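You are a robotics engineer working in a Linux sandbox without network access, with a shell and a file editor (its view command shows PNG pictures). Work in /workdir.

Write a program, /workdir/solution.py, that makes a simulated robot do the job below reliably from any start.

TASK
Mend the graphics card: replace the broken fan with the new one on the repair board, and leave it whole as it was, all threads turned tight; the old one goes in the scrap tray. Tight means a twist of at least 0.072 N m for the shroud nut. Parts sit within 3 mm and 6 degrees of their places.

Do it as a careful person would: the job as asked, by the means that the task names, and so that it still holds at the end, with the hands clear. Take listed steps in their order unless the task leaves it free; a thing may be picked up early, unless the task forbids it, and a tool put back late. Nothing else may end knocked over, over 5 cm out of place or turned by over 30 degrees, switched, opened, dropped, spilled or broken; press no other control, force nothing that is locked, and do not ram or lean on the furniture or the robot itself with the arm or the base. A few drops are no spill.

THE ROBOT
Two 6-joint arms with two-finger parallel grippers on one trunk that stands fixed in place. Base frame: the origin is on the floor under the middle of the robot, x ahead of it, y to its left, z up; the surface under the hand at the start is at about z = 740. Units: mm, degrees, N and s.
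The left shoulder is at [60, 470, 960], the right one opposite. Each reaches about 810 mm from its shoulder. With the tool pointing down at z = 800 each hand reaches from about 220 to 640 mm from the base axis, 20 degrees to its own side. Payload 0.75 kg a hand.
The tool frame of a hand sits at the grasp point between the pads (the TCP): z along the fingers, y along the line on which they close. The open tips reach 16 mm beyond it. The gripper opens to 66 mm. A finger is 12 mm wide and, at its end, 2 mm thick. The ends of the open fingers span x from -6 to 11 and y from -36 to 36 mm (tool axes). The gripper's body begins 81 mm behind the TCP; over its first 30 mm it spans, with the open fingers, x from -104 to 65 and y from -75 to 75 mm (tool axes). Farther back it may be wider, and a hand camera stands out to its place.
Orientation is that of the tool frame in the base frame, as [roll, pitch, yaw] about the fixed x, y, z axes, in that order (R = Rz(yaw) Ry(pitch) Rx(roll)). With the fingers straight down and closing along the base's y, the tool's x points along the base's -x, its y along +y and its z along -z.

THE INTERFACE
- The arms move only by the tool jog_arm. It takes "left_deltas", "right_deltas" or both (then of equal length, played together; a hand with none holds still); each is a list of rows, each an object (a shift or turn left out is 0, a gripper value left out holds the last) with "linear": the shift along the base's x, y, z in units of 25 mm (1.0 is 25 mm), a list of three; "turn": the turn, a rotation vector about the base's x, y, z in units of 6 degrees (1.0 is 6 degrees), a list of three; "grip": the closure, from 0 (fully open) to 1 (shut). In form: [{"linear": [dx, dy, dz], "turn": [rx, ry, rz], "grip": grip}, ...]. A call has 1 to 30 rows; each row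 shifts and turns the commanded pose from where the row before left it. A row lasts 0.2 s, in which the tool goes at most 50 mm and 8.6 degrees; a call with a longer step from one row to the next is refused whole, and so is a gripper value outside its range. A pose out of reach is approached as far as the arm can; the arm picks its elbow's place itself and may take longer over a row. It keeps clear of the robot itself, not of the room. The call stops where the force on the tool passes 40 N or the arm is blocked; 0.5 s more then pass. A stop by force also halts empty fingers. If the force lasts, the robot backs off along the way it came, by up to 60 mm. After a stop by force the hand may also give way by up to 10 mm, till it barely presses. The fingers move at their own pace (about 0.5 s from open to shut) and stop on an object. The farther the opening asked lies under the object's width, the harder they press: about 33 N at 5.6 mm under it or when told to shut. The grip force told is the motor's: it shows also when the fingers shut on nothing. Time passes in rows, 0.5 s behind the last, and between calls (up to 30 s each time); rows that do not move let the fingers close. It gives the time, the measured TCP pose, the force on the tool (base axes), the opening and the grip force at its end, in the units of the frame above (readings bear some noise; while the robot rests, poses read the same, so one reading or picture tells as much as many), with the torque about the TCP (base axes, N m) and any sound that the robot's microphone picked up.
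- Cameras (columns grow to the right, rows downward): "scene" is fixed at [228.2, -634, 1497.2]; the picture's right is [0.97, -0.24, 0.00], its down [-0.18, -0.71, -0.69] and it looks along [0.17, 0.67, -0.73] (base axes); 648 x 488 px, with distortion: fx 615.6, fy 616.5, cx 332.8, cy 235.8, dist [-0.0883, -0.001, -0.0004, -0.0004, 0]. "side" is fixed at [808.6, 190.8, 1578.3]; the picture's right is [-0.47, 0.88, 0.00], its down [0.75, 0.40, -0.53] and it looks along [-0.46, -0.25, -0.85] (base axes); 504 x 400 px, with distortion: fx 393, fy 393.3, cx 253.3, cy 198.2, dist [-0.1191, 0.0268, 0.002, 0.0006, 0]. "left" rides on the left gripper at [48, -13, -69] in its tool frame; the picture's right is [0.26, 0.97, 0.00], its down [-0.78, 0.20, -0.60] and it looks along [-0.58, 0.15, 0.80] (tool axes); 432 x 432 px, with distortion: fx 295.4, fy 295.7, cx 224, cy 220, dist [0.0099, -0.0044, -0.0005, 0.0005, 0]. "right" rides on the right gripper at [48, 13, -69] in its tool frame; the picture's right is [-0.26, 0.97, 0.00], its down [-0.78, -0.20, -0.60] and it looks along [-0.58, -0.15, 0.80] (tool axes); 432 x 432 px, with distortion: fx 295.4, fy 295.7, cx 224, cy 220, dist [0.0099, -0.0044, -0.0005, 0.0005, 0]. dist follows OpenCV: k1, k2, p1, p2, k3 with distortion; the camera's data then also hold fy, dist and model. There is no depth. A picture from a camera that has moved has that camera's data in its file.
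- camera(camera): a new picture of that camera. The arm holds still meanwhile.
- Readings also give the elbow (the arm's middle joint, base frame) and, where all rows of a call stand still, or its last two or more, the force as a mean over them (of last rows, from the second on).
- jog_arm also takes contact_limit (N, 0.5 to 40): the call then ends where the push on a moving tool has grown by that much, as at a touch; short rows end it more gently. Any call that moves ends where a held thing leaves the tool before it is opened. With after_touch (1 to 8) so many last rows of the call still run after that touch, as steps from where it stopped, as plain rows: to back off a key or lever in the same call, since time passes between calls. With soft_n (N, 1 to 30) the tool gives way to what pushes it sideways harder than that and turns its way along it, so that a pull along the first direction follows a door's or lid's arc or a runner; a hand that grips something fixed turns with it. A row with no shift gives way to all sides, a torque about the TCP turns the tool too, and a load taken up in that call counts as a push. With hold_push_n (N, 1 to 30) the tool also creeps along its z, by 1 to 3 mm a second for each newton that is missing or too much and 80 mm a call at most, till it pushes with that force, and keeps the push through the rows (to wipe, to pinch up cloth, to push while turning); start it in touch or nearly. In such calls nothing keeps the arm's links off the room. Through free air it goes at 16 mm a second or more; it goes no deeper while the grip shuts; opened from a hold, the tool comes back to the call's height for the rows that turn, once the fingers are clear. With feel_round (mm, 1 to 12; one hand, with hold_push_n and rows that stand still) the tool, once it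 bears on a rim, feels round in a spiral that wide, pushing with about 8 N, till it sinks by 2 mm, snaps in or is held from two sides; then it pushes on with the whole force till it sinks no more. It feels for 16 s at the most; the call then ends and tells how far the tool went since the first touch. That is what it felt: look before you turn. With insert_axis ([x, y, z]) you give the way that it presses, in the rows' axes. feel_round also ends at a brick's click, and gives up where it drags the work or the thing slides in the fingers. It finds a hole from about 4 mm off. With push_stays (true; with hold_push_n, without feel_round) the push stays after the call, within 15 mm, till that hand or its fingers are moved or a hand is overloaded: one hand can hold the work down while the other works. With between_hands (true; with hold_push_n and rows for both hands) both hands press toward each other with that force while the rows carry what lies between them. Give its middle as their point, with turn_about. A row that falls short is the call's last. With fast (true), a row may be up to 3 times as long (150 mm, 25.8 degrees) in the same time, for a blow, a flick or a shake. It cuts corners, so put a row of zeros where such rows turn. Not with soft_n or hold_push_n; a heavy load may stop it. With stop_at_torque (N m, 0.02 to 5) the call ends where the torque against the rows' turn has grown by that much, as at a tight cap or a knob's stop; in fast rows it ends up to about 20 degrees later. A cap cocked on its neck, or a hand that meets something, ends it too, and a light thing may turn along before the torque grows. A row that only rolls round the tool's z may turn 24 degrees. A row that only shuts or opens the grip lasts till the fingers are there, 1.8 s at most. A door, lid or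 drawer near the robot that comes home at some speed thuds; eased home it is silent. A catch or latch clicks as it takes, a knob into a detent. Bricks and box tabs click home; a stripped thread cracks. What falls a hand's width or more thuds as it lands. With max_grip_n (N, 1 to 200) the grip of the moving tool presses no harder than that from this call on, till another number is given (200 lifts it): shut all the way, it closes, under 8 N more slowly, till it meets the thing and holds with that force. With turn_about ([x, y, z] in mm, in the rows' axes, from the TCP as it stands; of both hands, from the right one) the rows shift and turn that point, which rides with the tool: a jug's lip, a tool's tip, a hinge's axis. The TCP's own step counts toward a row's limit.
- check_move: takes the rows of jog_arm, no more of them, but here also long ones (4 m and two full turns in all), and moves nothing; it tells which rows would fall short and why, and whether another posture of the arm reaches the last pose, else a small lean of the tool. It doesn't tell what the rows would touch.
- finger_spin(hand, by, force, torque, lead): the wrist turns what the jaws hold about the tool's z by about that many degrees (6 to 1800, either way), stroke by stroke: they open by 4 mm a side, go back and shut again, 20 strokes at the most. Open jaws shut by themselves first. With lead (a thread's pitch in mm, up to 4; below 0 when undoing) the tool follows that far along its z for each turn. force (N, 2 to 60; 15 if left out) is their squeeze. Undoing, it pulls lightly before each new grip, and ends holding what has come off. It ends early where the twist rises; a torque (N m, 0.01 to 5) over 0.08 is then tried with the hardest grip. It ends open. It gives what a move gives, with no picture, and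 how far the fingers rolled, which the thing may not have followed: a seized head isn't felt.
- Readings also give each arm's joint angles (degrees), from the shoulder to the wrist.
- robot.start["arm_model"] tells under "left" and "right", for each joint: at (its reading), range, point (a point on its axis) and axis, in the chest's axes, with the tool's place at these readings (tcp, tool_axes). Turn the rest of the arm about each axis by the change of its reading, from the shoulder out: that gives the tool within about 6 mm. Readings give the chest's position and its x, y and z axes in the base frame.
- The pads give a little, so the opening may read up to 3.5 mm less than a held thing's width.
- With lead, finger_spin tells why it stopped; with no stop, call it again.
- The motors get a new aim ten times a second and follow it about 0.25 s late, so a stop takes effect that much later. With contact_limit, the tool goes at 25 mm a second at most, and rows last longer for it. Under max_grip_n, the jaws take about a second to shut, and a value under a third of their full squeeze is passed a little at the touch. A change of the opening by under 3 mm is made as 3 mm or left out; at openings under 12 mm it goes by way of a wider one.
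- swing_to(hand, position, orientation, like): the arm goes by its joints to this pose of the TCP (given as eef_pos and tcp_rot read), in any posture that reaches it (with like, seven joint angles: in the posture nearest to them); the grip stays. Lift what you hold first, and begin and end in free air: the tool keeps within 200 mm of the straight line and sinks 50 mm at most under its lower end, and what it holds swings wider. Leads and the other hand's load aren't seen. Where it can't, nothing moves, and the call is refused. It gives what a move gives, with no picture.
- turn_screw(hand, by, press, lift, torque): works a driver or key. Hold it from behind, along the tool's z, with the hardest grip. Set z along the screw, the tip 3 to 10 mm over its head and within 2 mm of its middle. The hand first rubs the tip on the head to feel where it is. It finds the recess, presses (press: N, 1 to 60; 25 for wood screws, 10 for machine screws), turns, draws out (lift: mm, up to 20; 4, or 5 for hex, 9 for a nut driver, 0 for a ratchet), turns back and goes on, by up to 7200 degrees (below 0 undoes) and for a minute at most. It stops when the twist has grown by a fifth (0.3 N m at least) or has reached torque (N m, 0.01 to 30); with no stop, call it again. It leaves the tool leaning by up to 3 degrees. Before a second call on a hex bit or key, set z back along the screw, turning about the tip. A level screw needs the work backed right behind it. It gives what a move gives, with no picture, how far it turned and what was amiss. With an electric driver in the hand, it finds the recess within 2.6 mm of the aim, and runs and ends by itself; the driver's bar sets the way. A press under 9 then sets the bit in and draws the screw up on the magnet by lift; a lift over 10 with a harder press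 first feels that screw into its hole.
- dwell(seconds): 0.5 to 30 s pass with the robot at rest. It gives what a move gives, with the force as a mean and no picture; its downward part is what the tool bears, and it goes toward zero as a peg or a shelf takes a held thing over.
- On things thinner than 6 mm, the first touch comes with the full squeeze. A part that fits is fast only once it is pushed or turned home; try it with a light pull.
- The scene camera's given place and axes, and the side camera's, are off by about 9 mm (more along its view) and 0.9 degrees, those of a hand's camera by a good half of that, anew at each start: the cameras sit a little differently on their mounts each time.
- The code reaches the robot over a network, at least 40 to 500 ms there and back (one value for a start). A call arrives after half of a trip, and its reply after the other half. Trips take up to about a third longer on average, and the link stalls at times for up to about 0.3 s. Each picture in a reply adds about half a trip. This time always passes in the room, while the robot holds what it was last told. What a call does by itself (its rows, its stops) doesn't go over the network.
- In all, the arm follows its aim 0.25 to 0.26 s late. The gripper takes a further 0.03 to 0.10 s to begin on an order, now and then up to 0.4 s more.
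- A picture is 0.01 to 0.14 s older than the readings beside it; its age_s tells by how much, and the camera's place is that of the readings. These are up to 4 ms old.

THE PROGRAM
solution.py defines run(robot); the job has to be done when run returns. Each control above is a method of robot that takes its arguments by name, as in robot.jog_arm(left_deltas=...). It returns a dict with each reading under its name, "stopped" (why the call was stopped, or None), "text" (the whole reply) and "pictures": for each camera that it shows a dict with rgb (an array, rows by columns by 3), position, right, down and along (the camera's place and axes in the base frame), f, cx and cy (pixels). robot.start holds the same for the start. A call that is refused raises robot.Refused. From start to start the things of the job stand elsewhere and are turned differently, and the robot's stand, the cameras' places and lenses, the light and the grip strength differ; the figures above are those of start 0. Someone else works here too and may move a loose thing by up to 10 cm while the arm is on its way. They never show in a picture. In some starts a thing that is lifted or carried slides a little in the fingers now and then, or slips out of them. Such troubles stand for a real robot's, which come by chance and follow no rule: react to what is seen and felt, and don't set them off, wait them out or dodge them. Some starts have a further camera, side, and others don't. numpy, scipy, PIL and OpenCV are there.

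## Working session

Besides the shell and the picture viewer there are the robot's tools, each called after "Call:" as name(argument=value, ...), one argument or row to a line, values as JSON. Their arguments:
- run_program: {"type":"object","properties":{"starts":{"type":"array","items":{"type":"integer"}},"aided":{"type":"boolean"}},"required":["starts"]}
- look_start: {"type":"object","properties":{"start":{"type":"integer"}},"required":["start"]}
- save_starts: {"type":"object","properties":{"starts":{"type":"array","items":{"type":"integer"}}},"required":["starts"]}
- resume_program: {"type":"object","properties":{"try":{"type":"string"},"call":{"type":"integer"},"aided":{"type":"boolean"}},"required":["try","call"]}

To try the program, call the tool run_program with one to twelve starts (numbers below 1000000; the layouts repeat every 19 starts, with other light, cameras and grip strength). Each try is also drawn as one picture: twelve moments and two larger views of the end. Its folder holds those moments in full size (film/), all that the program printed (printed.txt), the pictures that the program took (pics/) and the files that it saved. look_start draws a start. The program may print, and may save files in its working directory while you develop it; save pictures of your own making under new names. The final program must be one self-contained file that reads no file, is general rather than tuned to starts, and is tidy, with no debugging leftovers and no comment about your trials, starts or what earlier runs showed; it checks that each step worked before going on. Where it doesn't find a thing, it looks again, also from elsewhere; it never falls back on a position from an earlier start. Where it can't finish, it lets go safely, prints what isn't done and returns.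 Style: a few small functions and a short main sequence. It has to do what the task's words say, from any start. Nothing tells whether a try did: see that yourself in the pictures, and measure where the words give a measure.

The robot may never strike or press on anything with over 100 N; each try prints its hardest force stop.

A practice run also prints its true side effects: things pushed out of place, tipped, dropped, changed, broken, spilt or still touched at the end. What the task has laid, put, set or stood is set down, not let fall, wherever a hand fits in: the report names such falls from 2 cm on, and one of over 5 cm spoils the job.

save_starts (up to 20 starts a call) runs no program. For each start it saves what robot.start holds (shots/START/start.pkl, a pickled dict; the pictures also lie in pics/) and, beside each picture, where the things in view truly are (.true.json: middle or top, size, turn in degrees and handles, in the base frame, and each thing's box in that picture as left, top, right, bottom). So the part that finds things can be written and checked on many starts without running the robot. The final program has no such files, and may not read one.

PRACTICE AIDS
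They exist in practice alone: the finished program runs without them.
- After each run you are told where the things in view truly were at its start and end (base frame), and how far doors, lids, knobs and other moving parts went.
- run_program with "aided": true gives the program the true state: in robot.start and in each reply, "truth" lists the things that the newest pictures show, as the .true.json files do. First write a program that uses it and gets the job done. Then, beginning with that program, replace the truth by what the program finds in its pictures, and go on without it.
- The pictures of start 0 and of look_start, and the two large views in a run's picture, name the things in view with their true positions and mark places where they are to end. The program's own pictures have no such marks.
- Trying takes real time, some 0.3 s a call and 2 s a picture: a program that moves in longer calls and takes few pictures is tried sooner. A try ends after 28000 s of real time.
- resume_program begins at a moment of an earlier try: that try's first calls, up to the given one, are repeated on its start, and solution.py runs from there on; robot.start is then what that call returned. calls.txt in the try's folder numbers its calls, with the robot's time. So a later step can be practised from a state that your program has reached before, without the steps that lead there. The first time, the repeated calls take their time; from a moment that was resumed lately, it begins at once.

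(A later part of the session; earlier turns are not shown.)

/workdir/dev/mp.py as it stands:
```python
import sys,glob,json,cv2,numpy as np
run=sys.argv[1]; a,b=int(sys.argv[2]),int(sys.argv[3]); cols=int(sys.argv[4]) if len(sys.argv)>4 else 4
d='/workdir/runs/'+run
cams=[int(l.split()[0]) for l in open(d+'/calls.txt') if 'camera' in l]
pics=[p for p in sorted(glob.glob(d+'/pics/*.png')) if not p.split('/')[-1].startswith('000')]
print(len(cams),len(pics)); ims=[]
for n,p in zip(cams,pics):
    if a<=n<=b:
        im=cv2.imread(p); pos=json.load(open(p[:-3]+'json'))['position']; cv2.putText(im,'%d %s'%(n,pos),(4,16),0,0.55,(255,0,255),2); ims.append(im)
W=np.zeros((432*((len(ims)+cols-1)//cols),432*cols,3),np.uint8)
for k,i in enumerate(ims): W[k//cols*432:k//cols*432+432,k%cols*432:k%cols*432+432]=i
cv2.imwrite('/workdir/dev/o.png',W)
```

```bash
cd /workdir; sed -n 420,690p dev/core.py
```

```text
        return [(self.frame, silhouette(rectangle(25, 25, 12, 4), eye, 12)),
                ("dark", np.vstack([ring((x, y, 12), 2.15, count=12) for x in (-20, 20) for y in (-20, 20)])),
                (self.hub, ring((0, 0, 11.65), 7.6, count=32))]


class BrokenFan(Fan):
    frame, hub, depth = "drab", "warm", 4


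class Nut(Thing):
    size, symmetry, sure, rise, depth, squeeze = np.array([16, 16, 20]), 1, 0.58, 3.5, 8, 200
    grips = [(turn, 0) for turn in range(0, 360, 30)]
    turns = 0   # by which it has been run down its thread

    def sits(self, T):
        off = gap(T, self.seat)
        return norm(off[:2]) < 4.5 and off[2] < 3

    def shape(self, eye):
        foot = ring((0, 0, 0), 6.35)
        return [("steel", ring((0, 0, 20), 8.16)), ("cool", foot[facing(foot, eye)])]


class ToppledNut(Thing):
    """A nut on its side, with its head towards -y."""

    size, symmetry, sure, depth = np.array([16, 20, 16]), 360, 0.77, 2.5
    grips = [(0, -5), (180, 5), (90, 0), (-90, 0)]
    upright = pose((0, 10, 8), (90, 0, 0))   # the nut's own frame

    def shape(self, eye):
        middle, half = np.degrees(np.arctan2(eye[0], eye[2])) / 2, np.linspace(-1, 1, 5)
        bright = np.vstack([barrel(8.1, -9.85, middle + 80 * half), barrel(6.05, 9.85, middle + 65 * half)])
        return [("steel", moved(bright, (0, 0, 8)))]


# ---------------------------------------------------------------- arms

JOINTS = [0, 1, 3, 4, 5, 6]
FRICTION = np.array([0.13, 0.8, 0.37, 0.14, 0.16, 0.1])   # degrees by which each joint trails its command
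SMALLEST = np.array([0.04, 0.08, 0.07, 0.1, 0.1, 0.15])   # degrees below which a joint is left alone
STIFFNESS = np.array([1.0, 2.3, 2.7, 0.6, 1.3, 0.2])      # N m per degree
ROLL = 165                                                # degrees that the wrist rolls either way
WORK_AREA = np.array([360, 0, 748])                       # the middle of what lies before the robot, base frame
OFFSETS = np.array([1.2, 0.8, 0.8, 2.5, 2.5, 5.0])        # degrees by which each joint's reading may be off
TRUNK = (186, 838)                                        # x and z of the corner of the trunk's foot, with a margin
TIPS = np.array([3.3, 0, 16])                             # the middle between the fingertips, tool frame
BODY = np.array([(-104, 25, -140), (-104, 25, -81), (-45, 75, -81), (45, 75, -81), (65, 25, -81)])
HAND = np.vstack(finger_bodies(66) + [BODY, BODY * (1, -1, 1)])   # the corners of the open hand


class Arm:
    """One arm and its camera. Poses are true poses in the card's frame."""

    def __init__(self, robot, side):
        self.robot, self.side, self.sign = robot, side, 1 if side == "left" else -1
        self.yaw = -90 * self.sign
        self.rest = downward((20, 350 * self.sign, 200), self.yaw)
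        model, chest = robot.start["arm_model"][side], np.array(robot.start["chest position"])
        self.at = np.array(model["at"])[JOINTS]
        self.range = np.array(model["range"])[JOINTS]
        self.points = np.array(model["point"])[JOINTS] + chest
        self.axes = np.array(model["axis"])[JOINTS]
        self.axes /= norm(self.axes, axis=1, keepdims=True)
        self.tcp = pose(model["tcp"] + chest, turn_of(np.array(model["tool_axes"]).T))
        self.errors = np.r_[np.zeros(6), -WORK_AREA, 0]   # joint offsets, then the base's place and yaw
        self.spread = np.diag(np.r_[OFFSETS, 12, 12, 5, 5] ** 2)
        self.friction, self.sag = FRICTION, np.array([0, -1.1, -0.4, 0, 0, 0])
        self.q = self.at
        self.read(robot.start)
        self.command, self.halted = self.reading.copy(), False   # after a halt the command is only roughly known
        self.mount = inv(self.reading) @ Picture(robot.start["pictures"][side]).given
        self.load = self.grasp = None

    def chain(self, q):
        """The tool's pose in the base frame at these joint angles, and its change per degree."""
        T, axes, points = np.eye(4), [], []
        for axis, point, angle in zip(self.axes, self.points, q - self.at):
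            axes.append(T[:3, :3] @ axis)
            points.append(carry(T, point))
            joint = pose(point, axis * angle)
            joint[:3, 3] -= joint[:3, :3] @ point
            T = T @ joint
        T = T @ self.tcp
        return T, np.r_[np.radians(np.cross(axes, T[:3, 3] - points)).T, np.transpose(axes)]

    def solve(self, goal, q):
        """The joint angles, near q, for a pose in the base frame."""
        for _ in range(40):
            T, slope = self.chain(q)
            step = np.linalg.solve(slope.T @ slope + 1e-3 * np.eye(6), slope.T @ gap(goal, T))
            q = (q + step / max(1, np.abs(step).max() / 12)).clip(*self.range.T)
            if np.abs(step).max() < 0.003:
                break
        return q

    def placed(self, errors):
        return flat(errors[6:9], errors[9]) @ self.chain(self.q + errors[:6])[0]

    @property
    def tool(self):
        return self.placed(self.errors)

    @property
    def held(self):
        return self.tool @ self.grasp

    @property
    def view(self):
        return inv(self.tool @ self.mount)

    @property
    def rolled(self):
        """The wrist's roll, clockwise as seen from above."""
        return -self.sign * self.q[5]

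    def in_base(self, T):
        return inv(flat(self.errors[6:9], self.errors[9])) @ T

    def anchor(self, T):
        """Makes a flat pose the origin of the arm's frame."""
        base = inv(T) @ flat(self.errors[6:9], self.errors[9])
        self.errors[6:] = *base[:3, 3], heading(base)

    def angles_for(self, goal, near):
        return self.solve(self.in_base(goal), near + self.errors[:6]) - self.errors[:6]

    def stretch(self, goal):
        """The share of its easy reach that a pose takes; one at the trunk or past the wrist's roll is beyond it."""
        T = self.in_base(goal)
        x, y, z = carry(T, (0, 0, -200)) - self.points[1]
        at_trunk = (carry(T, HAND)[:, ::2] < TRUNK).all(1).any()
        return norm((x, y, z)) / 584 + at_trunk + (abs(wrapped(np.degrees(np.arctan2(y, x)) - heading(T))) > ROLL)

    def read(self, reply):
        self.reply, before = reply, self.q
        turn = Rotation.from_euler("xyz", reply[self.side + "_tcp_rot"], degrees=True)
        self.reading = pose(reply[self.side + "_eef_pos"], turn.as_rotvec(degrees=True))
        self.q = self.solve(self.reading, np.array(reply[self.side + "_joint angles"])[JOINTS])
        self.width = reply[self.side + "_width"]
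        self.spread[:6, :6] += np.diag(np.minimum(0.03 + 0.01 * np.abs(self.q - before), 0.15) ** 2)

    def jog(self, rows, **options):
        for first in range(0, len(rows), 30):
            self.read(self.robot.jog_arm(**{self.side + "_deltas": rows[first:first + 30]}, **options))
            if self.reply["stopped"] or "out of reach" in self.reply["text"]:
                self.command, self.halted = self.chain(self.q + self.sag)[0], True
                break

    def swing(self, goal):
        """A move by the joints, after which the commanded pose is known exactly."""
        q = self.angles_for(goal, self.at * (1, 1, 1, 1, 1, 0)) + self.sag
        self.command, self.halted = self.chain(q)[0], False
        turn = Rotation.from_matrix(self.command[:3, :3]).as_euler("xyz", degrees=True)
        self.read(self.robot.swing_to(hand=self.side, position=list(self.command[:3, 3]), orientation=list(turn),
                                      like=list(np.insert(q, 2, 0))))

    def rows_to(self, q, longest=48):
        """The rows that take the command to these joint angles."""
        goal = self.chain(q)[0]
        step, self.command = gap(goal, self.command), goal
        count = int(max(norm(step[:3]) / longest, norm(step[3:]) / 8.4)) + 1
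        return [{"linear": list(step[:3] / 25 / count), "turn": list(step[3:] / 6 / count)} for _ in range(count)]

    def steer(self, goal, step=30, free=True):
        """One straight move, with each joint's command leading it by what its friction takes."""
        start, q, rows = self.tool, self.q, []
        turn = self.rolled - wrapped(self.rolled - heading(goal) + heading(start))
        count = int(max(norm(gap(goal, start)[:3]) / step, abs(turn) / 7.5, norm(goal[:3, 2] - start[:3, 2]) * 10)) + 1
        for i in range(1, count + 1):
            onward = self.angles_for(between(start, goal, turn, i / count), q)
            way = np.clip((onward - q) * count / SMALLEST, -1, 1)
            if i == 1:
                rows += self.rows_to(q + self.sag + 0.7 * way * self.friction)
            q = onward
            rows += self.rows_to(q + self.sag + way * self.friction)
        self.jog(rows)
        if free and not self.reply["stopped"]:
            short = (q - self.q).clip(-1, 1) * (np.abs(way) == 1)
            self.sag += short * (0.7 if count > 3 else 0.35)
            self.friction = (self.friction + 0.12 * short * way).clip(0.6 * FRICTION, 1.6 * FRICTION)

    def go(self, goal, within, step=30):
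        """Steers through free air until the tool is that near its goal."""
        sag, lasting = self.sag.copy(), []
        for attempt in range(14):
            self.steer(goal, step)
            miss = gap(goal, self.tool)
            lasting = lasting[-2:] + [miss[:3]]
            if self.reply["stopped"] or attempt > 2 and (np.dot(lasting, miss[:3]) > (within + 3) ** 2).all():
                self.sag = sag
                raise Mishap(self.reply["stopped"] or f"the {self.side} arm does not get to its aim")
            if max(norm(miss[:2]), abs(miss[2]) / 2, norm(miss[3:])) < within * (1 + attempt / 8):
                return
        self.sag = sag

    def lean_on(self, force):
        """Leaves the joints where they are, pressing down with this force (pulling, below 0)."""
        torque = np.degrees(self.chain(self.q)[1][2]) / 1000 * -force
        self.jog(self.rows_to(self.q + self.sag + torque / STIFFNESS, 3))

    def roll_to(self, angle, step=23.5, **options):
        """Rolls the wrist, and tells whether a rising twist ended that."""
        turn = angle - self.rolled
        count = int(abs(turn) / step) + 1
        rows = [{"turn": list(self.command[:3, 2] * turn / 6 / count)}] * count
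        self.command = self.command @ pose(turn=(0, 0, turn))
        self.jog(rows, **options)
        if self.reply["stopped"] and "torque" not in self.reply["stopped"]:
            raise Mishap(f"the {self.side} wrist was stopped: {self.reply['stopped']}")
        return bool(self.reply["stopped"])

    def open(self, width, **options):
        self.jog([{"grip": float(np.clip(1 - width / 66, 0, 1))}], **options)

    def unroll(self):
        self.roll_to(wrapped(self.rolled + heading(self.tool) - self.yaw))

    def picture(self):
        """A new picture, from which the load's pose in the hand is corrected; fingers and load are left out of it."""
        picture = Picture(self.robot.camera(camera=self.side)["pictures"][self.side])
        for body in finger_bodies(self.width):
            picture.hide(inv(self.mount), body)
        if self.load:
            slide = self.load.size[0] / 11
            grasp, share = self.load.refit(picture, inv(self.mount), self.grasp, (0.7, slide, slide, 2 * slide, 1, 1.5))
            if share > 0.6 * self.load.sure:
                self.grasp = grasp
            picture.hide(inv(self.mount) @ self.grasp, self.load.corners, self.load.windows)
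        return picture

    def calibrate(self):
        """Finds how the camera sits on its mount, from the fingers at two openings."""
        sights, given = [], self.mount
        for width in (38, 66):
            self.open(width)
            outline = finger_outline(self.width)
            picture = Picture(self.robot.camera(camera=self.side)["pictures"][self.side])
            sights.insert(0, (picture, lambda x: inv(given @ pose(x[:3], x[3:])), lambda eye, o=outline: o))
        x, _, _, share = search(sights, np.zeros(6), np.diag([4, 4, 8, 0.5, 0.5, 0.5]) ** 2)
        self.mount = given @ pose(x[:3], x[3:])
        return share

    def locate(self, picture, marks):
        """Corrects the arm's errors from a picture of things that are fixed in the card's frame."""
        sights = [(picture, lambda x, T=mark.pose: inv(self.placed(x) @ self.mount) @ T, mark.shape) for mark in marks]
        self.spread[6:, 6:] += np.diag([0.3, 0.3, 0.1, 0.15]) ** 2
        result = fit(sights, self.errors, self.spread, 7)
        if result[3] < 0.6:
            result = max(result, search(sights, self.errors, self.spread), key=lambda r: r[2])
        if result[2] > 30 and result[3] > 0.5:
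            self.errors, self.spread = result[:2]
            return True
        return False

    def bring(self, goal, within, step=30):
        """Takes the load to a pose."""
        self.go(goal @ inv(self.grasp), within, step)
        if not self.holds(self.load):
            raise Mishap(f"the {self.load.name} left the fingers")

    def holds(self, thing):
        return abs(self.width - thing.size[0]) < 4.5

    def grip(self, thing, turn=0, shift=0, lean=0):
        """The tool's pose in the frame of a thing that it holds."""
        tips = (0, shift, thing.depth + 4.7 * abs(np.sin(np.radians(lean))))
        return flat(yaw=turn) @ downward(tips, self.yaw, lean) @ pose(-TIPS)
```

```bash
cd /workdir; sed -n 1,270p dev/job.py
```

```text
# ---------------------------------------------------------------- the job

STUD_TOP = 48.3   # the studs' height over the board
THREAD = 6        # turns from the start of a stud's thread to the shroud
TWIST = 0.1       # N m to which a nut is tightened, if the fingers' grip allows
ENOUGH = 0.08     # N m that it has to meet in any case


class Job:
    """The things on the repair board, and what the two arms do with them, one arm at a time."""

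    def __init__(self, robot):
        self.robot = robot
        self.arms = [Arm(robot, "left"), Arm(robot, "right")]
        self.card, self.tray, self.shroud = Card("card"), Tray("scrap tray"), Shroud("shroud", flat((0, 0, 28)))
        self.good, self.old, self.new = self.fans = [Fan("good fan"), BrokenFan("broken fan"), Fan("new fan")]
        self.nuts = [Nut(side + " nut", raised(flat(stud), 46)) for side, stud in zip(("left", "right"), STUDS)]
        self.toppled = ToppledNut("toppled nut")
        self.card.pose = np.eye(4)

    def others(self, thing):
        things = [self.card, self.tray, self.shroud] + self.fans + self.nuts
        return [other for other in things if other is not thing and other.pose is not None and not other.lost]

    @property
    def marks(self):
        """The things that show where the card is."""
        seated = [thing for thing in [self.shroud] + self.fans if thing.seated and thing is not self.arm.load]
        return [self.shroud] if self.shroud in seated else [self.card] + seated

    # -------- finding room

    def headroom(self, points, margin, thing):
        """How far points are above whatever else than the thing stands under them, or within a margin."""
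        least = np.inf
        for other in self.others(thing):
            local = carry(inv(other.pose), points)
            for x, y, *size in other.blocks:
                near = (np.abs(local[:, :2] - (x, y)) < np.array(size[:2]) / 2 + margin).all(1)
                least = min(least, local[near, 2].min(initial=np.inf) - size[2])
        return least

    def cramped(self, tool, thing):
        """0 where the hand, opened for the thing, has plenty of room, up to 3 where it has none."""
        return sum(self.headroom(carry(tool, hand_points(thing.opening)), margin, thing) < 0 for margin in (0, 2, 4))

    def choose(self, thing, goals, most):
        """The arm, turn, shift and lean that best take a thing and bring it to the goals, if any do."""
        best, least = None, np.inf
        for arm, (turn, shift), lean in product(self.arms, thing.grips, range(0, most + 1, 4)):
            tool = thing.pose @ arm.grip(thing, turn, shift, lean)
            later = arm.grip(thing, wrapped(turn, thing.symmetry), shift, lean)
            stretch = max(arm.stretch(T) for T in [tool] + [goal @ later for goal in goals])
            if stretch <= 1:
                askew = lean + abs(shift) / 2 + abs(wrapped(heading(tool) - arm.yaw)) / 3
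                cost = 100 * self.cramped(tool, thing) + askew + stretch
                if cost < least:
                    best, least = (arm, turn, shift, lean), cost
        return best

    def free_spot(self, thing, turn, holds):
        """A pose on the board, near the thing and not close to the trunk, at which each arm can hold it."""
        places = np.mgrid[BOARD[0, 0]:BOARD[1, 0]:5, BOARD[0, 1]:BOARD[1, 1]:5].reshape(2, -1).T
        half = carry(flat(yaw=turn), thing.corners)[:, :2].max(0)
        room = np.where(((places - half > BOARD[0] + 5) & (places + half < BOARD[1] - 5)).all(1), 22.0, 0)
        for other in self.others(thing):
            corners = carry(other.pose, other.corners)[:, :2]
            room = np.minimum(room, np.maximum(corners.min(0) - places - half, places - half - corners.max(0)).max(1))
        ahead = places[:, 0] + self.arm.in_base(self.card.pose)[0, 3]
        cost = norm(places - thing.pose[:2, 3], axis=1) + (340 - ahead).clip(0) - 30 * room
        for place in places[room > 6][np.argsort(cost[room > 6])]:
            spot = flat((*place, 0), turn)
            if all(arm.stretch(spot @ grip) < 0.99 and not self.cramped(spot @ grip, thing) for arm, grip in holds):
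                return spot
        raise Mishap(f"no room for the {thing.name}")

    # -------- getting about and looking

    def use(self, arm):
        if arm is not self.arm:
            self.withdraw()
            self.arm = arm

    def rise(self):
        arm = self.arm
        clear = raised(arm.tool, max(95 - arm.tool[2, 3], 0))
        if arm.halted:
            arm.steer(clear, 10, free=False)
            arm.swing(raised(clear, 10))
        else:
            arm.go(clear, 5, 10)
        arm.unroll()

    def look(self):
        return self.arm.locate(self.arm.picture(), self.marks)

    def look_at(self, place, height):
        """A picture of a place from above, or from as near to there as the arm gets."""
        arm = self.arm
        above = downward((place[0], place[1] + arm.sign * (0.3 * height - 25), height), arm.yaw)
        above[0, 3] += max(255 - arm.in_base(above)[0, 3], 0)
        way = [between(above, arm.rest, 0, share) for share in np.linspace(0, 1, 40)]
        arm.go(next((T for T in way if arm.stretch(T) <= 1), arm.rest), 5, 40)
        return arm.picture()

    def sightings(self, things, picture, levels):
        """The poses at which the picture shows something with the outline of one of these things."""
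        view, seen = self.arm.view, []
        for other in self.others(things[0]):
            if other in self.fans + self.nuts:
                picture.hide(view @ other.pose, other.corners)
        for thing, level in product(things, levels):
            for guess in thing.spot(picture, view, level):
                T, share = thing.refit(picture, view, guess, (3, 3, 3, 2, 2, 3))
                seen.append((share / thing.sure, thing, T))
        return [(thing, T) for clarity, thing, T in sorted(seen, key=lambda s: -s[0]) if clarity > 0.8]

    def find(self, things, near, levels=(0,), only=None):
        """Looks for one of these things around a place and then all over the board, and makes sure from close by."""
        places = [(near[0], near[1] + y) for y in (0, 90, -90)]
        places += sorted([(20, y) for y in range(-260, 261, 130)], key=lambda place: abs(place[1] - near[1]))
        for place in places:
            aside = self.arm.in_base(flat((*place, 0)))[1, 3] + 50 * self.arm.sign
            self.use(only or self.arms[int(aside < 0)])
            self.arm.open(66)
            for thing, guess in self.sightings(things, self.look_at(place, 200), levels):
                picture = self.look_at(guess[:2, 3], guess[2, 3] + 100 + thing.size.max() / 3)
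                perched = guess[2, 3] > 15   # on the card a thing may lie askew, and a fan hardly stands out
                spread = (4, 4, 5, 7, 7, 3) if perched else (4, 4, 3, 2, 2, 3)
                T, share = thing.refit(picture, self.arm.view, guess, spread)
                if share > (0.78 if perched and thing in self.fans else 0.9) * thing.sure:
                    thing.pose, thing.lost = T, False
                    return thing
        raise Mishap(f"the {things[0].name} is nowhere to be seen")

    def sees(self, thing, spread):
        """Whether a new picture shows the thing near its pose, which is then corrected."""
        picture = self.arm.picture()
        self.arm.locate(picture, self.marks)
        T, share = thing.refit(picture, self.arm.view, thing.pose, spread)
        if share > thing.sure - 0.27:
            thing.pose = T
        return thing.pose is T

    def confirm(self, thing, spread):
        thing.lost = not self.sees(thing, spread)
        if thing.lost:
            raise Mishap(f"the {thing.name} is not where it was")

    def regain(self, thing):
        """Finds a lost thing, on the board or on the card; a nut that has toppled is stood up."""
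        forms = [thing, self.toppled] if thing in self.nuts else [thing]
        levels = [0] if thing.seat is None else [0, thing.seat[2, 3]]
        for _ in range(3):
            if thing.lost and self.find(forms, thing.pose[:2, 3], levels) is self.toppled:
                thing.pose = self.stand_up(self.toppled)
        if thing.lost:
            raise Mishap(f"the {thing.name} has toppled")

    def find_card(self, arm):
        """Ties an arm's frame to the card, by the shroud."""
        self.find([self.shroud], (0, 0), [28], arm)
        arm.anchor(flat((*self.shroud.pose[:2, 3], 0), heading(self.shroud.pose)))
        self.shroud.pose = self.shroud.seat
        self.look()
        if not all(arm.locate(self.look_at((0, arm.sign * y), 110), self.marks) for y in (150, 90, 30)):
            raise Mishap("the card does not show clearly")

    def find_broken_fan(self):
        """The broken fan is the one whose hub bears the yellow label."""
        picture = self.look_at((0, self.arm.sign * 30), 110)
        seats = [flat((0, y, 26)) for y in (-31, 31)]
        hubs = [picture.sample("warm", self.arm.view @ seat, ring((0, 0, 11.65), 4.5)[:, :3]).mean() for seat in seats]
        if not abs(hubs[0] - hubs[1]) > 25:
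            raise Mishap("neither fan shows as the broken one")
        self.good.seat = self.good.pose = seats[int(np.argmin(hubs))]
        self.new.seat = self.old.seat = self.old.pose = seats[int(np.argmax(hubs))]

    # -------- handling

    def pick(self, thing, goals=()):
        """Takes a thing up, with an arm that can also bring it to the goals."""
        choice = self.choose(thing, goals, 32)
        if not choice:
            raise Mishap(f"the {thing.name} is out of reach")
        arm, turn, shift, lean = choice
        own = wrapped(turn, thing.symmetry)
        thing.pose = thing.pose @ flat(yaw=turn - own)
        self.take(arm, thing, arm.grip(thing, own, shift, lean))

    def pinch(self, thing):
        self.arm.open(0, max_grip_n=thing.squeeze)
        thing.lost = not self.arm.holds(thing)
        if thing.lost:
            raise Mishap(f"the fingers missed the {thing.name}")

    def take(self, arm, thing, grip):
        self.use(arm)
        arm.open(thing.opening)
        for height, within, step, doubt in ((80, 3, 40, 7), (25, 1.5, 10, 3)):
            arm.go(raised(thing.pose @ grip, height), within, step)
            self.confirm(thing, (doubt, doubt, 1.5, 0.7, 0.7, 3))
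        arm.go(thing.pose @ grip, 1, 5)
        self.sees(thing, (2, 2, 1.5, 0.7, 0.7, 3))
        arm.lean_on(0)
        self.pinch(thing)
        arm.load, arm.grasp = thing, inv(arm.tool) @ thing.pose
        arm.grasp[1, 3] = 0
        arm.picture()
        depth = carry(inv(arm.grasp), hand_points(arm.width))[:, 2].min()
        if thing in self.fans and abs(depth - thing.depth) > 2.9:
            self.release()
            raise Mishap(f"the fingers took the {thing.name} too high, or too near what lies under it")
        arm.bring(raised(arm.held, 8), 3, 3)

    def ferry(self, goal):
        """Carries the load to above its goal, clear of all on the way even if it slides, and no higher."""
        arm, thing, start = self.arm, self.arm.load, self.arm.held
        start = flat(start[:3, 3] * (1, 1, 0), heading(start))
        way = [between(start, goal, wrapped(heading(goal) - heading(start)), share) for share in np.linspace(0, 1, 30)]
        foot = np.mgrid[-0.5:0.5:9j, -0.5:0.5:9j, 0:1].reshape(3, -1).T * thing.size
        points = np.vstack([foot, carry(inv(arm.grasp), hand_points(arm.width))])
        tops = [max(T[2, 3] - self.headroom(carry(T, points), 12, thing), 20) for T in way]
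        heights = maximum_filter1d(np.round(tops), 3) + 12 + thing.size.max() / 20
        for i, T in enumerate(way):
            T[2, 3] = heights[i]
            if i in (0, len(way) - 1):
                arm.bring(T, 3, 25 if i else 6)
                self.look()
            elif heights[i] > min(heights[i - 1], heights[i + 1]) + 2:
                arm.bring(T, 4, 25)

    def set_down(self, goal):
        arm = self.arm
        arm.bring(raised(goal, 9), 2, 8)
        self.look()
        arm.steer(raised(goal, -3) @ inv(arm.grasp), 2, free=False)
        self.release()

    def hover(self, goal):
        """Brings the load with care to just above where it meets its pins or studs."""
        arm = self.arm
        arm.bring(raised(goal, arm.load.rise + 4), 1.2, 5)
        self.look()
        arm.bring(raised(goal, arm.load.rise + 2), 0.5, 2)

    def press(self, goal, depth):
        """Lowers the load until it bears on something, and tells the hand's height."""
        self.arm.steer(raised(goal, -depth) @ inv(self.arm.grasp), 1.5, free=False)
        self.arm.jog([{}, {}])
        self.look()
        return self.arm.reading[2, 3]

    def seat(self, thing):
        for _ in range(4):
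            self.hover(thing.seat)
            self.press(thing.seat, 5)
            if thing.sits(self.arm.held):
                return self.release()
        raise Mishap(f"the {thing.name} does not go home")

    def let_go(self):
        arm, thing = self.arm, self.arm.load
        thing.pose, arm.load = arm.held, None
        arm.lean_on(0)
        arm.open(thing.opening)
        arm.go(raised(arm.tool, 30), 3, 6)
```

```bash
cd /workdir; sed -n 270,510p dev/job.py; cat dev/mk.sh; cat dev/dbg.py
```

```text
        arm.go(raised(arm.tool, 30), 3, 6)
        return thing

    def release(self):
        """Lets the load go, sees where it lies, and rises."""
        thing = self.let_go()
        doubt = thing.size[0] / 32
        self.confirm(thing, (doubt, doubt, 1.5, 2, 2, 2))
        self.rise()

    def park(self, arms=()):
        """Puts the load on the board, turned as it is, where these arms can take it too."""
        thing, turn = self.arm.load, heading(self.arm.held)
        holds = [(self.arm, inv(self.arm.grasp))] + [(arm, flat(yaw=-turn) @ arm.grip(thing)) for arm in arms]
        spot = self.free_spot(thing, turn, holds)
        self.ferry(spot)
        self.set_down(spot)

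    def fetch(self, thing, goal):
        """Takes a thing to above its goal; where no arm reaches both, one lays it out for the other."""
        if not self.choose(thing, [goal], 16):
            self.pick(thing)
            self.park(self.arms)
        self.pick(thing, [goal])
        self.ferry(goal)

    def stand_up(self, nut):
        """Lays a toppled nut out, takes it with the hand leaning one way and sets it down leaning the other way."""
        arm = self.arms[int(self.tray.pose[1, 3] > 0)]
        grip = arm.grip(nut, -90 - arm.yaw, -5 * arm.sign, -34)
        standing = pose((0, 0, 1), (10, 0, 0)) @ inv(nut.upright)
        spot = self.free_spot(nut, 90 - 145 * arm.sign, [(arm, grip), (arm, standing @ grip)])
        self.fetch(nut, spot)
        self.set_down(spot)
        self.take(arm, nut, grip)
        for height in (40, 7):
            arm.bring(raised(spot @ standing, height), 2, 8)
        arm.steer(raised(spot @ standing, -4) @ inv(arm.grasp), 1.5, free=False)
        self.let_go()
        self.rise()
        return spot

    def recover(self):
        """Ends with an empty hand, clear of the work; what it held has to be found anew."""
        arm, thing = self.arm, self.arm.load
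        if thing:
            if arm.holds(thing):
                self.park()
            thing.pose, thing.lost, arm.load = arm.held, True, None
        arm.open(arm.width + 14)
        self.rise()

    # -------- turning nuts

    def reach_nut(self, nut):
        self.use(min(self.arms, key=lambda arm: arm.stretch(nut.seat @ arm.grip(nut))))
        self.arm.open(nut.opening)
        for height, within, step in ((110, 2, 40), (85, 1, 10)):
            self.arm.go(downward((*nut.seat[:2, 3], height), self.arm.yaw), within, step)
            if not self.look():
                raise Mishap("the card is not where it was")

    def take_nut(self, nut, roll, height, press):
        """A new grip on a nut on its stud, with the wrist rolled to an angle."""
        arm = self.arm
        arm.open(nut.opening)
        arm.lean_on(0)
        if arm.tool[2, 3] < 62.5:   # the fingertips must not sweep the shroud
            arm.go(downward((*nut.seat[:2, 3], 66), heading(arm.tool)), 1.5, 4)
        arm.roll_to(roll)
        arm.go(downward((*nut.seat[:2, 3], np.clip(height, 63, 67)), heading(arm.tool)), 0.9, 4)
        self.pinch(nut)
        arm.lean_on(press)

    def unscrew(self, nut):
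        """Turns a nut off its thread and lifts it, without letting go after the last stroke."""
        self.reach_nut(nut)
        arm, home = self.arm, self.arm.rolled
        for stroke in range(8):
            self.take_nut(nut, ROLL, 63 + 0.65 * stroke, 2)
            arm.roll_to(-ROLL if stroke < 7 else home)
            if stroke > 4 and arm.tool[2, 3] > 69.5:
                break
        arm.roll_to(home)
        arm.load, arm.grasp = nut, inv(downward((0, 0, 22), arm.yaw))
        self.lift_off(nut)

    def lift_off(self, nut):
        """Lifts a nut straight up from its stud; if it holds back or the card comes along, it goes back down."""
        arm, start = self.arm, self.arm.tool
        for height in (4, 7, 10):
            arm.steer(raised(start, height), 2, free=False)
            T, _ = self.shroud.refit(arm.picture(), arm.view, self.shroud.pose, (1, 1, 3, 2, 2, 1))
            lifted = (T - self.shroud.pose)[2] @ (*nut.seat[:2, 3], 0, 1)
            if lifted > 2.5 or arm.tool[2, 3] < start[2, 3] + height - 6 or not arm.holds(nut):
                arm.steer(raised(start, -4), 1.5, free=False)
                self.release()
                raise Mishap(f"the {nut.name} hangs on its thread")

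    def start_nut(self, nut):
        """Dabs a nut around the top of its stud until it sinks onto the thread.

        It is first pressed on off the middle. The height that it then seems to have tells by how
        much the camera misjudges its distance, and so its place.
        """
        arm, aside = self.arm, flat((4, 0, 0)) @ nut.seat
        self.hover(aside)
        heights = [self.press(aside, 2.5)]
        sight = carry(arm.held, (0, 0, 15)) - (arm.tool @ arm.mount)[:3, 3]
        error = sight / sight[2] * np.clip(arm.held[2, 3] - STUD_TOP, -4, 2)
        top = flat(error + (*nut.seat[:2, 3], STUD_TOP))
        self.hover(raised(top, -2))
        drift = np.zeros(3)
        for dab in range(12):
            goal = top @ flat(0.6 * dab ** 0.5 * np.array([np.cos(2.4 * dab), np.sin(2.4 * dab), 0]))
            aim = flat(-drift) @ goal
            if dab:
                arm.steer(raised(aim, -0.5) @ inv(arm.grasp), 1, free=False)
            heights.append(self.press(aim, 4.5))
            if heights[-1] < max(heights[-3:]) - 1.7 and nut.sits(arm.held):
                return self.release()
            drift[:2] = (drift[:2] + 0.5 * gap(arm.held, goal)[:2]).clip(-3, 3)
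        self.lift_off(nut)
        raise Mishap(f"the {nut.name} does not find its thread")

    def resists(self, nut, twist):
        """Whether a slow turn with a new grip meets this twist."""
        arm = self.arm
        arm.open(22)
        if arm.rolled > ROLL - 30:
            arm.roll_to(ROLL - 60)
        arm.open(0)
        return arm.holds(nut) and arm.roll_to(arm.rolled + 30, 2, stop_at_torque=twist)

    def tighten(self, nut):
        """Runs a nut down until the twist rises, and makes sure that it is the nut that resists."""
        self.reach_nut(nut)
        arm = self.arm
        for stroke in range(12):
            self.take_nut(nut, -ROLL, 67 - 0.55 * stroke, 3)
            snug = arm.roll_to(ROLL - 32, 10, stop_at_torque=ENOUGH)
            nut.turns += (arm.rolled + ROLL) / 360
            if snug:
                break
        tight = self.resists(nut, TWIST) or self.resists(nut, ENOUGH)
        rubbing = carry(inv(self.shroud.seat) @ arm.tool, TIPS)[2] < self.shroud.size[2] + 3
        arm.open(nut.opening)
        self.rise()
        if not tight or rubbing or nut.turns < THREAD - 1:
            raise Mishap(f"the {nut.name} is not tight")

    # -------- steps

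    def prepare(self):
        for arm in self.arms[::-1]:
            arm.swing(arm.rest)
            if arm.calibrate() < 0.6:
                raise Mishap(f"the {arm.side} camera does not show its fingers")

    def survey(self):
        for arm in self.arms:
            self.find_card(arm)
        self.find_broken_fan()
        self.find([self.tray], (20, -230))
        self.find([self.new], (20, 230))
        for nut in self.nuts:
            nut.pose = nut.seat

    def take_off(self, thing):
        self.regain(thing)
        if thing in self.nuts and thing.seated:
            self.unscrew(thing)
        elif (np.abs(thing.pose[:2, 3]) < (self.card.size + thing.size)[:2] / 2).all():
            self.pick(thing)
        if self.arm.load:
            self.park()

    def in_tray(self, fan):
        return (np.abs((inv(self.tray.pose) @ fan.pose)[:3, 3]) < (30, 40, 9)).all()

    def scrap(self, fan):
        self.regain(self.tray)
        self.regain(fan)
        if not self.in_tray(fan):
            x, y = self.tray.pose[:2, 3]
            self.fetch(fan, flat((x, y + 15 * np.sign(y), 4)))   # from here the fan does not hide the far rim
            self.confirm(self.tray, (7, 7, 1.5, 0.5, 0.5, 4))
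            self.set_down(flat((*self.tray.pose[:2, 3], 4)))
            self.confirm(self.tray, (7, 7, 1.5, 0.5, 0.5, 4))
        if not self.in_tray(fan):
            raise Mishap(f"the {fan.name} is not in the tray")

    def install(self, thing):
        self.regain(thing)
        if not thing.seated:
            self.fetch(thing, thing.seat)
            (self.start_nut if thing in self.nuts else self.seat)(thing)
        if not thing.seated:
            raise Mishap(f"the {thing.name} is not seated")

    def fasten(self, nut):
        self.install(nut)
        self.tighten(nut)

    def withdraw(self):
        """Takes the arm to its rest; what it still holds is first lowered until it bears on something."""
        arm = self.arm
        while arm.load:
            height = arm.tool[2, 3]
            arm.steer(raised(arm.tool, -8), 2, free=False)
            if arm.tool[2, 3] > height - 3:
                self.let_go()
                self.rise()
        arm.go(arm.rest, 10, 40)

    def persist(self, step, *things):
        """Does a step, anew after each mishap."""
        for attempt in range(8):
            try:
                if attempt:
                    self.recover()
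                step(*things)
                return True
            except (Mishap, self.robot.Refused) as mishap:
                print(mishap)
        return False


def run(robot):
    job = Job(robot)
    left, right = job.nuts
    in_order = [(job.prepare,), (job.survey,), (job.take_off, left), (job.take_off, right), (job.take_off, job.shroud),
                (job.scrap, job.old), (job.install, job.new), (job.install, job.shroud)]
    each_alone = [(job.install, left), (job.install, right), (job.fasten, right), (job.fasten, left)]
    stuck = False
    for step, *things in in_order + each_alone:
        if stuck or not job.persist(step, *things):
            print("not done:", step.__name__.replace("_", " "), *(thing.name for thing in things))
            stuck = stuck or not job.persist(job.recover) or (step, *things) in in_order
    job.persist(job.withdraw)
#!/bin/bash
# usage: mk.sh ["RESUME=('020_start9',3)" ...]
cd /workdir; (cat dev/core.py dev/job.py; for a in "$@"; do echo "$a"; done; cat dev/dbg.py) > solution.py; python3 -m py_compile solution.py && python3 -m pyflakes solution.py 2>/dev/null | head


# ======================= DEV ONLY
import pickle, time, traceback, copy
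np.set_printoptions(precision=2, suppress=True, linewidth=200)
LOG = []; STATE = []; GOS = []; SNAP = {}; ARMS = {}; JOB = []
VERBOSE = globals().get('VERBOSE', False); RESUME = globals().get('RESUME', None); STOP = globals().get('STOP', 99)
_lines = open('log.txt', 'w')
def note(*a):
    print(*a, file=_lines); _lines.flush()
_print = print
def say(*a):
    _print(*a); note(*a)
class Proxy:
    def __init__(s, robot):
        s._r = robot; s.start = robot.start; s.Refused = robot.Refused; s.n = 0; s.last = robot.start; s.truth = {}; s.t = 0; LOG.append(('start', {}, robot.start))
        s.now = robot.start
        if RESUME: s.start = pickle.load(open('/workdir/runs/%s/snap.pkl' % RESUME[0], 'rb'))[RESUME[-1]][1]
    def __getattr__(s, name):
        def f(**k):
            r = getattr(s._r, name)(**k); s.n += 1; LOG.append((name, k, r)); s.last = r; s.t = r.get('time') or s.t
            extra = [l[:160] for l in r['text'].split('\n') if not l.startswith(('time', 'left_', 'right_', 'chest', 'taken', 'left joints allow', 'right joints allow', 'stops so far'))]
            if extra and name != 'check_move': note('  #', s.n, name, {a: b for a, b in k.items() if 'deltas' not in a and a not in ('position', 'orientation', 'like')}, extra)
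            return r
        return f
_init = Arm.__init__
def init(s, *a, **k):
    _init(s, *a, **k); ARMS[s.side] = s
Arm.__init__ = init
THINGS = {}
_tinit = Thing.__init__
def tinit(s, *a, **k):
    _tinit(s, *a, **k); THINGS[s.name] = s
Thing.__init__ = tinit
def checkpoint(name):
    r = ARMS['left'].robot
    arms = {k: copy.deepcopy({a: (b.name if a == 'load' and b else b) for a, b in A.__dict__.items() if a != 'robot'}) for k, A in ARMS.items()}
    SNAP[name] = (r.n, r.start, arms, JOB[0].arm.side, {k: copy.deepcopy((t.pose, t.seat, t.lost)) for k, t in THINGS.items()})
    pickle.dump(SNAP, open('snap.pkl', 'wb'))
def restore(run, name):
    n, start, arms, side, things = pickle.load(open('/workdir/runs/%s/snap.pkl' % run, 'rb'))[name]
    robot = ARMS['left'].robot
    robot.n = n; robot.start = start; LOG[0] = ('start', {}, start); LOG.extend([('old', {}, {})] * n)
    for k, d in arms.items():
        A = ARMS[k]; A.__dict__.update(d)
        if A.load: A.load = THINGS[A.load]
    for k, v in things.items(): THINGS[k].pose, THINGS[k].seat, THINGS[k].lost = v
    JOB[0].arm = ARMS[side]
def tr(name):
    name = {'new fan': 'fan', 'good fan': 'fan', 'shroud': 'fan shroud'}.get(name, 'shroud nut' if 'nut' in name else name)
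    return [(*[int(v) for v in t['centre']], int(t['yaw']), t['tilt']) for t in ARMS['left'].robot.last.get('truth', []) if t['name'] == name and 'centre' in t]
def six(T): return np.r_[T[:3, 3], turn_of(T)]
def st(A, tag, name=None):
    name = name or (A.load.name if A.load else '')
    note(tag, A.side, '#', A.robot.n, 'load' if A.load else 'tool', six(A.held) if A.load else A.tool[:3, 3], 'roll %.1f' % A.rolled, 'w', A.width, 'z %.1f' % A.reading[2, 3], 'F', A.reply[A.side + '_ft_force'], A.reply[A.side + '_wrist_torque'][2], tr(name))
_go = Arm.go; MISS = []
def go(s, goal, *a, **k):
    n = s.robot.n; MISS.clear()
    try: r = _go(s, goal, *a, **k)
    except Mishap:
        note('  HELD', goal[:3, 3], a, *[m[:3] for m in MISS]); raise
    if VERBOSE or s.robot.n - n > 7: note('  go', s.side, goal[:3, 3], a, 'calls', s.robot.n - n, 'miss', gap(goal, s.tool), '#', s.robot.n)
    GOS.append((s.robot.n - n, a, k, gap(goal, s.tool), list(MISS), s.robot.n)); return r
Arm.go = go
_steer = Arm.steer
DROP = globals().get('DROP', 0); RNG = []
def steer(s, goal, step=30, free=True):
    if DROP and s.load and free and s.holds(s.load) and 'toppled' not in s.load.name:
        if not RNG: RNG.append(np.random.default_rng(int(abs(s.robot.start['left_eef_pos'][0] * 1000 + s.robot.start['right_eef_pos'][1] * 10)) + globals().get('SEED', 0)))
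        if RNG[0].random() < DROP.get(s.load.name.split()[-1], 0) * (0.3 + norm(gap(goal, s.tool)[:2]) / 10) and s.load.name + str(COUNT[0]) not in RNG:
            RNG.append(s.load.name + str(COUNT[0]))
            _steer(s, between(s.tool, goal, wrapped(heading(goal) - heading(s.tool)), RNG[0].random()), step, free)
            at = s.held[:3, 3]; s.open(min(66, s.width + 9)); s.jog([{}, {}]); s.robot.camera(camera=s.side)
            say('DROPPED', s.load.name, 'at', at, tr(s.load.name), '#', s.robot.n)
            s.width = 66 if s.holds(s.load) else s.width
            raise Mishap('dropped')
    _steer(s, goal, step, free); MISS.append(gap(goal, s.tool))
    if not free: st(s, 'pressed')
Arm.steer = steer
_roll = Arm.roll_to
def roll(s, *a, **k):
    r = _roll(s, *a, **k)
    if s.width < 20: st(s, 'rolled', 'nut')
    return r
Arm.roll_to = roll
_pic = Arm.picture
def pic(s, *a, **k):
    STATE.append(dict(n=s.robot.n + 1, side=s.side, q=s.q.copy(), errors=s.errors.copy(), spread=s.spread.copy(), mount=s.mount.copy(), tool=s.tool, width=s.width, load=s.load and s.load.name, grasp=s.grasp, fits=[], things={k: t.pose for k, t in THINGS.items()}))
    p = _pic(s, *a, **k); p.n = s.robot.n
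    if s.load and STATE[-1]['load'] != (STATE[-2]['load'] if len(STATE) > 1 else None): note('  tips', s.load.name, '%.1f' % carry(inv(s.grasp), hand_points(s.width))[:, 2].min(), 'sank', (s.tool - STATE[-2].get('located', STATE[-2]['tool']))[:3, 3] if len(STATE) > 1 else '')
    cv2.imwrite('n%04d.jpg' % p.n, p.rgb[:, :, ::-1].clip(0, 255).astype(np.uint8)); return p
Arm.picture = pic
_fit = fit
LASTFIT = []
def fit(*a, **k):
    r = _fit(*a, **k); LASTFIT.append(r[2:]); return r
_loc = Arm.locate
def loc(s, p, marks, *a, **k):
    T = s.tool; LASTFIT.clear(); r = _loc(s, p, marks, *a, **k)
    note('  locate', s.side, '#', s.robot.n, r, '%d %.2f' % max(LASTFIT), len(LASTFIT), 'jump', gap(s.tool, T)); STATE[-1]['located'] = s.tool; STATE[-1]['marks'] = [m.name for m in marks]; return r
Arm.locate = loc
_refit = Thing.refit
def refit(s, p, view, start, spread, *a, **k):
    T, share = _refit(s, p, view, start, spread, *a, **k); held = any(A.load is s for A in ARMS.values())
    if share > 0.45 or held or max(spread) != 3 or spread[2] != 3: note('  held ' if held else '  refit', s.name, '#', getattr(p, 'n', ARMS['left'].robot.n), '%.2f' % share, 'by', six(inv(start) @ T), *(() if held else ('at', T[:3, 3])), tr(s.name))
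    if STATE: STATE[-1]['fits'].append((s.name, view @ T, share))
    return T, share
Thing.refit = refit
_choose = Job.choose
def choose(s, thing, goals, most):
    r = _choose(s, thing, goals, most); note('  choose', thing.name, most, r and (r[0].side, *r[1:], 'cramped', s.cramped(thing.pose @ r[0].grip(thing, *r[1:]), thing))); return r
Job.choose = choose
_spot = Job.free_spot
def spot(s, thing, *a):
    r = _spot(s, thing, *a); note('  spot', thing.name, r[:2, 3]); return r
Job.free_spot = spot
_persist = Job.persist
COUNT = [0]
def persist(s, step, *things):
    JOB[:] = [s]; i = COUNT[0]; COUNT[0] += 1
    if RESUME and i < RESUME[1]: return True
    if RESUME and i == RESUME[1]:
        restore(RESUME[0], RESUME[2] if len(RESUME) > 2 else RESUME[1])
        if 'AFTER' in globals(): AFTER(s)
    if i >= STOP: return True
    checkpoint(i); note('STEP', i, step.__name__, *[t.name for t in things], '#', s.robot.n, 't', s.robot.t, 'cpu %.0f' % time.process_time())
    return _persist(s, step, *things)
Job.persist = persist
def print(*a, **k):
    if k: return _print(*a, **k)
    say(*a, '#', ARMS['left'].robot.n)
_run = run
def run(robot):
    t = time.time(); c = time.process_time()
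    try: _run(Proxy(robot))
    except Exception: say(traceback.format_exc())
    note('real %.0f cpu %.1f' % (time.time() - t, time.process_time() - c))
    pickle.dump((LOG, STATE), open('log.pkl', 'wb')); pickle.dump(GOS, open('gos.pkl', 'wb'))
```

```bash
cd /workdir; grep -n "HELD\|choose\|DROPPED\|STEP\|does not\|stopped" runs/057_start297/log.txt | cut -c1-230 | head -60; python3 dev/mp.py 057_start297 360 450
```

```text
1:STEP 0 prepare # 0 t 0 cpu 1
2:STEP 1 survey # 10 t 11.8 cpu 2
24:STEP 2 take_off left nut # 48 t 85.6 cpu 34
56:STEP 3 take_off right nut # 145 t 246.0 cpu 37
88:STEP 4 take_off shroud # 237 t 403.8 cpu 39
89:  choose shroud 32 ('right', 0, 10, 0, 'cramped', np.int64(0))
101:DROPPED shroud at [ 74.16 -55.65  48.07] [(468, -83, 754, -90, 0)] # 260
102:  HELD [ 75.32 -43.23  62.34] (4, 25)
108:STEP 5 scrap broken fan # 268 t 458.3 cpu 58
109:  choose broken fan 16 ('right', 0, 0, 0, 'cramped', np.int64(0))
110:  choose broken fan 32 ('right', 0, 0, 0, 'cramped', np.int64(0))
122:  choose broken fan 16 ('right', 0, 0, 4, 'cramped', np.int64(0))
123:  choose broken fan 32 ('right', 0, 0, 4, 'cramped', np.int64(0))
146:STEP 6 install new fan # 323 t 532.8 cpu 64
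147:  choose new fan 16 ('left', 0, 0, 0, 'cramped', 0)
148:  choose new fan 32 ('left', 0, 0, 0, 'cramped', 0)
168:STEP 7 install shroud # 359 t 587.3 cpu 70
169:  choose shroud 16 ('right', 0, 0, 8, 'cramped', np.int64(0))
170:  choose shroud 32 ('right', 0, 0, 8, 'cramped', np.int64(0))
175:  HELD [ 75.36 -54.62  20.21] (1, 5) [-1.31 -2.45 -5.78] [-1.5  -2.41 -5.42] [-1.6  -2.41 -5.32] [-1.6  -2.41 -5.32]
176:the right arm does not get to its aim # 372
177:  choose shroud 16 ('right', 0, 0, 0, 'cramped', np.int64(1))
178:  choose shroud 32 ('right', 0, 0, 0, 'cramped', np.int64(1))
183:  HELD [ 75.68 -52.75  20.02] (1, 5) [ 1.12 -1.29 -4.04] [ 0.91 -1.28 -3.94] [ 0.83 -1.57 -4.02] [ 0.73 -1.67 -4.02]
184:the right arm does not get to its aim # 384
185:  choose shroud 16 ('right', 0, 0, 4, 'cramped', np.int64(0))
186:  choose shroud 32 ('right', 0, 0, 4, 'cramped', np.int64(0))
191:  HELD [ 75.03 -53.67  19.52] (1, 5) [ 1.21 -1.85 -4.15] [ 1.14 -2.1  -4.28] [ 1.15 -2.11 -4.19] [ 1.03 -2.   -4.19]
192:the right arm does not get to its aim # 397
193:  choose shroud 16 ('right', 0, 0, 8, 'cramped', np.int64(1))
194:  choose shroud 32 ('right', 0, 0, 8, 'cramped', np.int64(1))
199:  HELD [ 75.41 -54.19  20.35] (1, 5) [ 0.34 -1.8  -4.22] [ 0.53 -1.87 -4.39] [ 0.44 -2.08 -4.4 ] [ 0.45 -2.18 -4.4 ]
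200:the right arm does not get to its aim # 411
201:  choose shroud 16 ('right', 0, 0, 8, 'cramped', np.int64(0))
202:  choose shroud 32 ('right', 0, 0, 8, 'cramped', np.int64(0))
207:  HELD [ 75.7  -54.98  20.68] (1, 5) [-1.66 -2.45 -4.61] [-1.81 -2.04 -4.72] [-1.71 -1.74 -4.23] [-1.71 -1.63 -4.21]
208:the right arm does not get to its aim # 425
209:  choose shroud 16 ('right', 0, 0, 4, 'cramped', np.int64(0))
210:  choose shroud 32 ('right', 0, 0, 4, 'cramped', np.int64(0))
215:  # 436 jog_arm {} ['stopped in row 4 (right hand): the force on the tool passed its limit at 40 N (the readings are from after the stop); the commanded pose is now the measured one']
216:  HELD [ 75.75 -54.05  18.64] (1, 5) [ -0.23   0.09 -13.87] [ -0.95  -1.58 -13.76]
217:stopped in row 4 (right hand): the force on the tool passed its limit at 40 N (the readings are from after the stop); the commanded pose is now the measured one # 436
219:  choose shroud 16 ('right', 0, 10, 12, 'cramped', np.int64(0))
220:  choose shroud 32 ('right', 0, 10, 12, 'cramped', np.int64(0))
231:DROPPED shroud at [ 65.02 -45.11  59.1 ] [(461, -73, 763, -89, 17)] # 460
232:  HELD [ 48.17 -23.11  91.32] (4, 25)
247:STEP 8 recover # 490 t 913.6 cpu 254
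252:STEP 9 withdraw # 493 t 941.7 cpu 254
97 97
```

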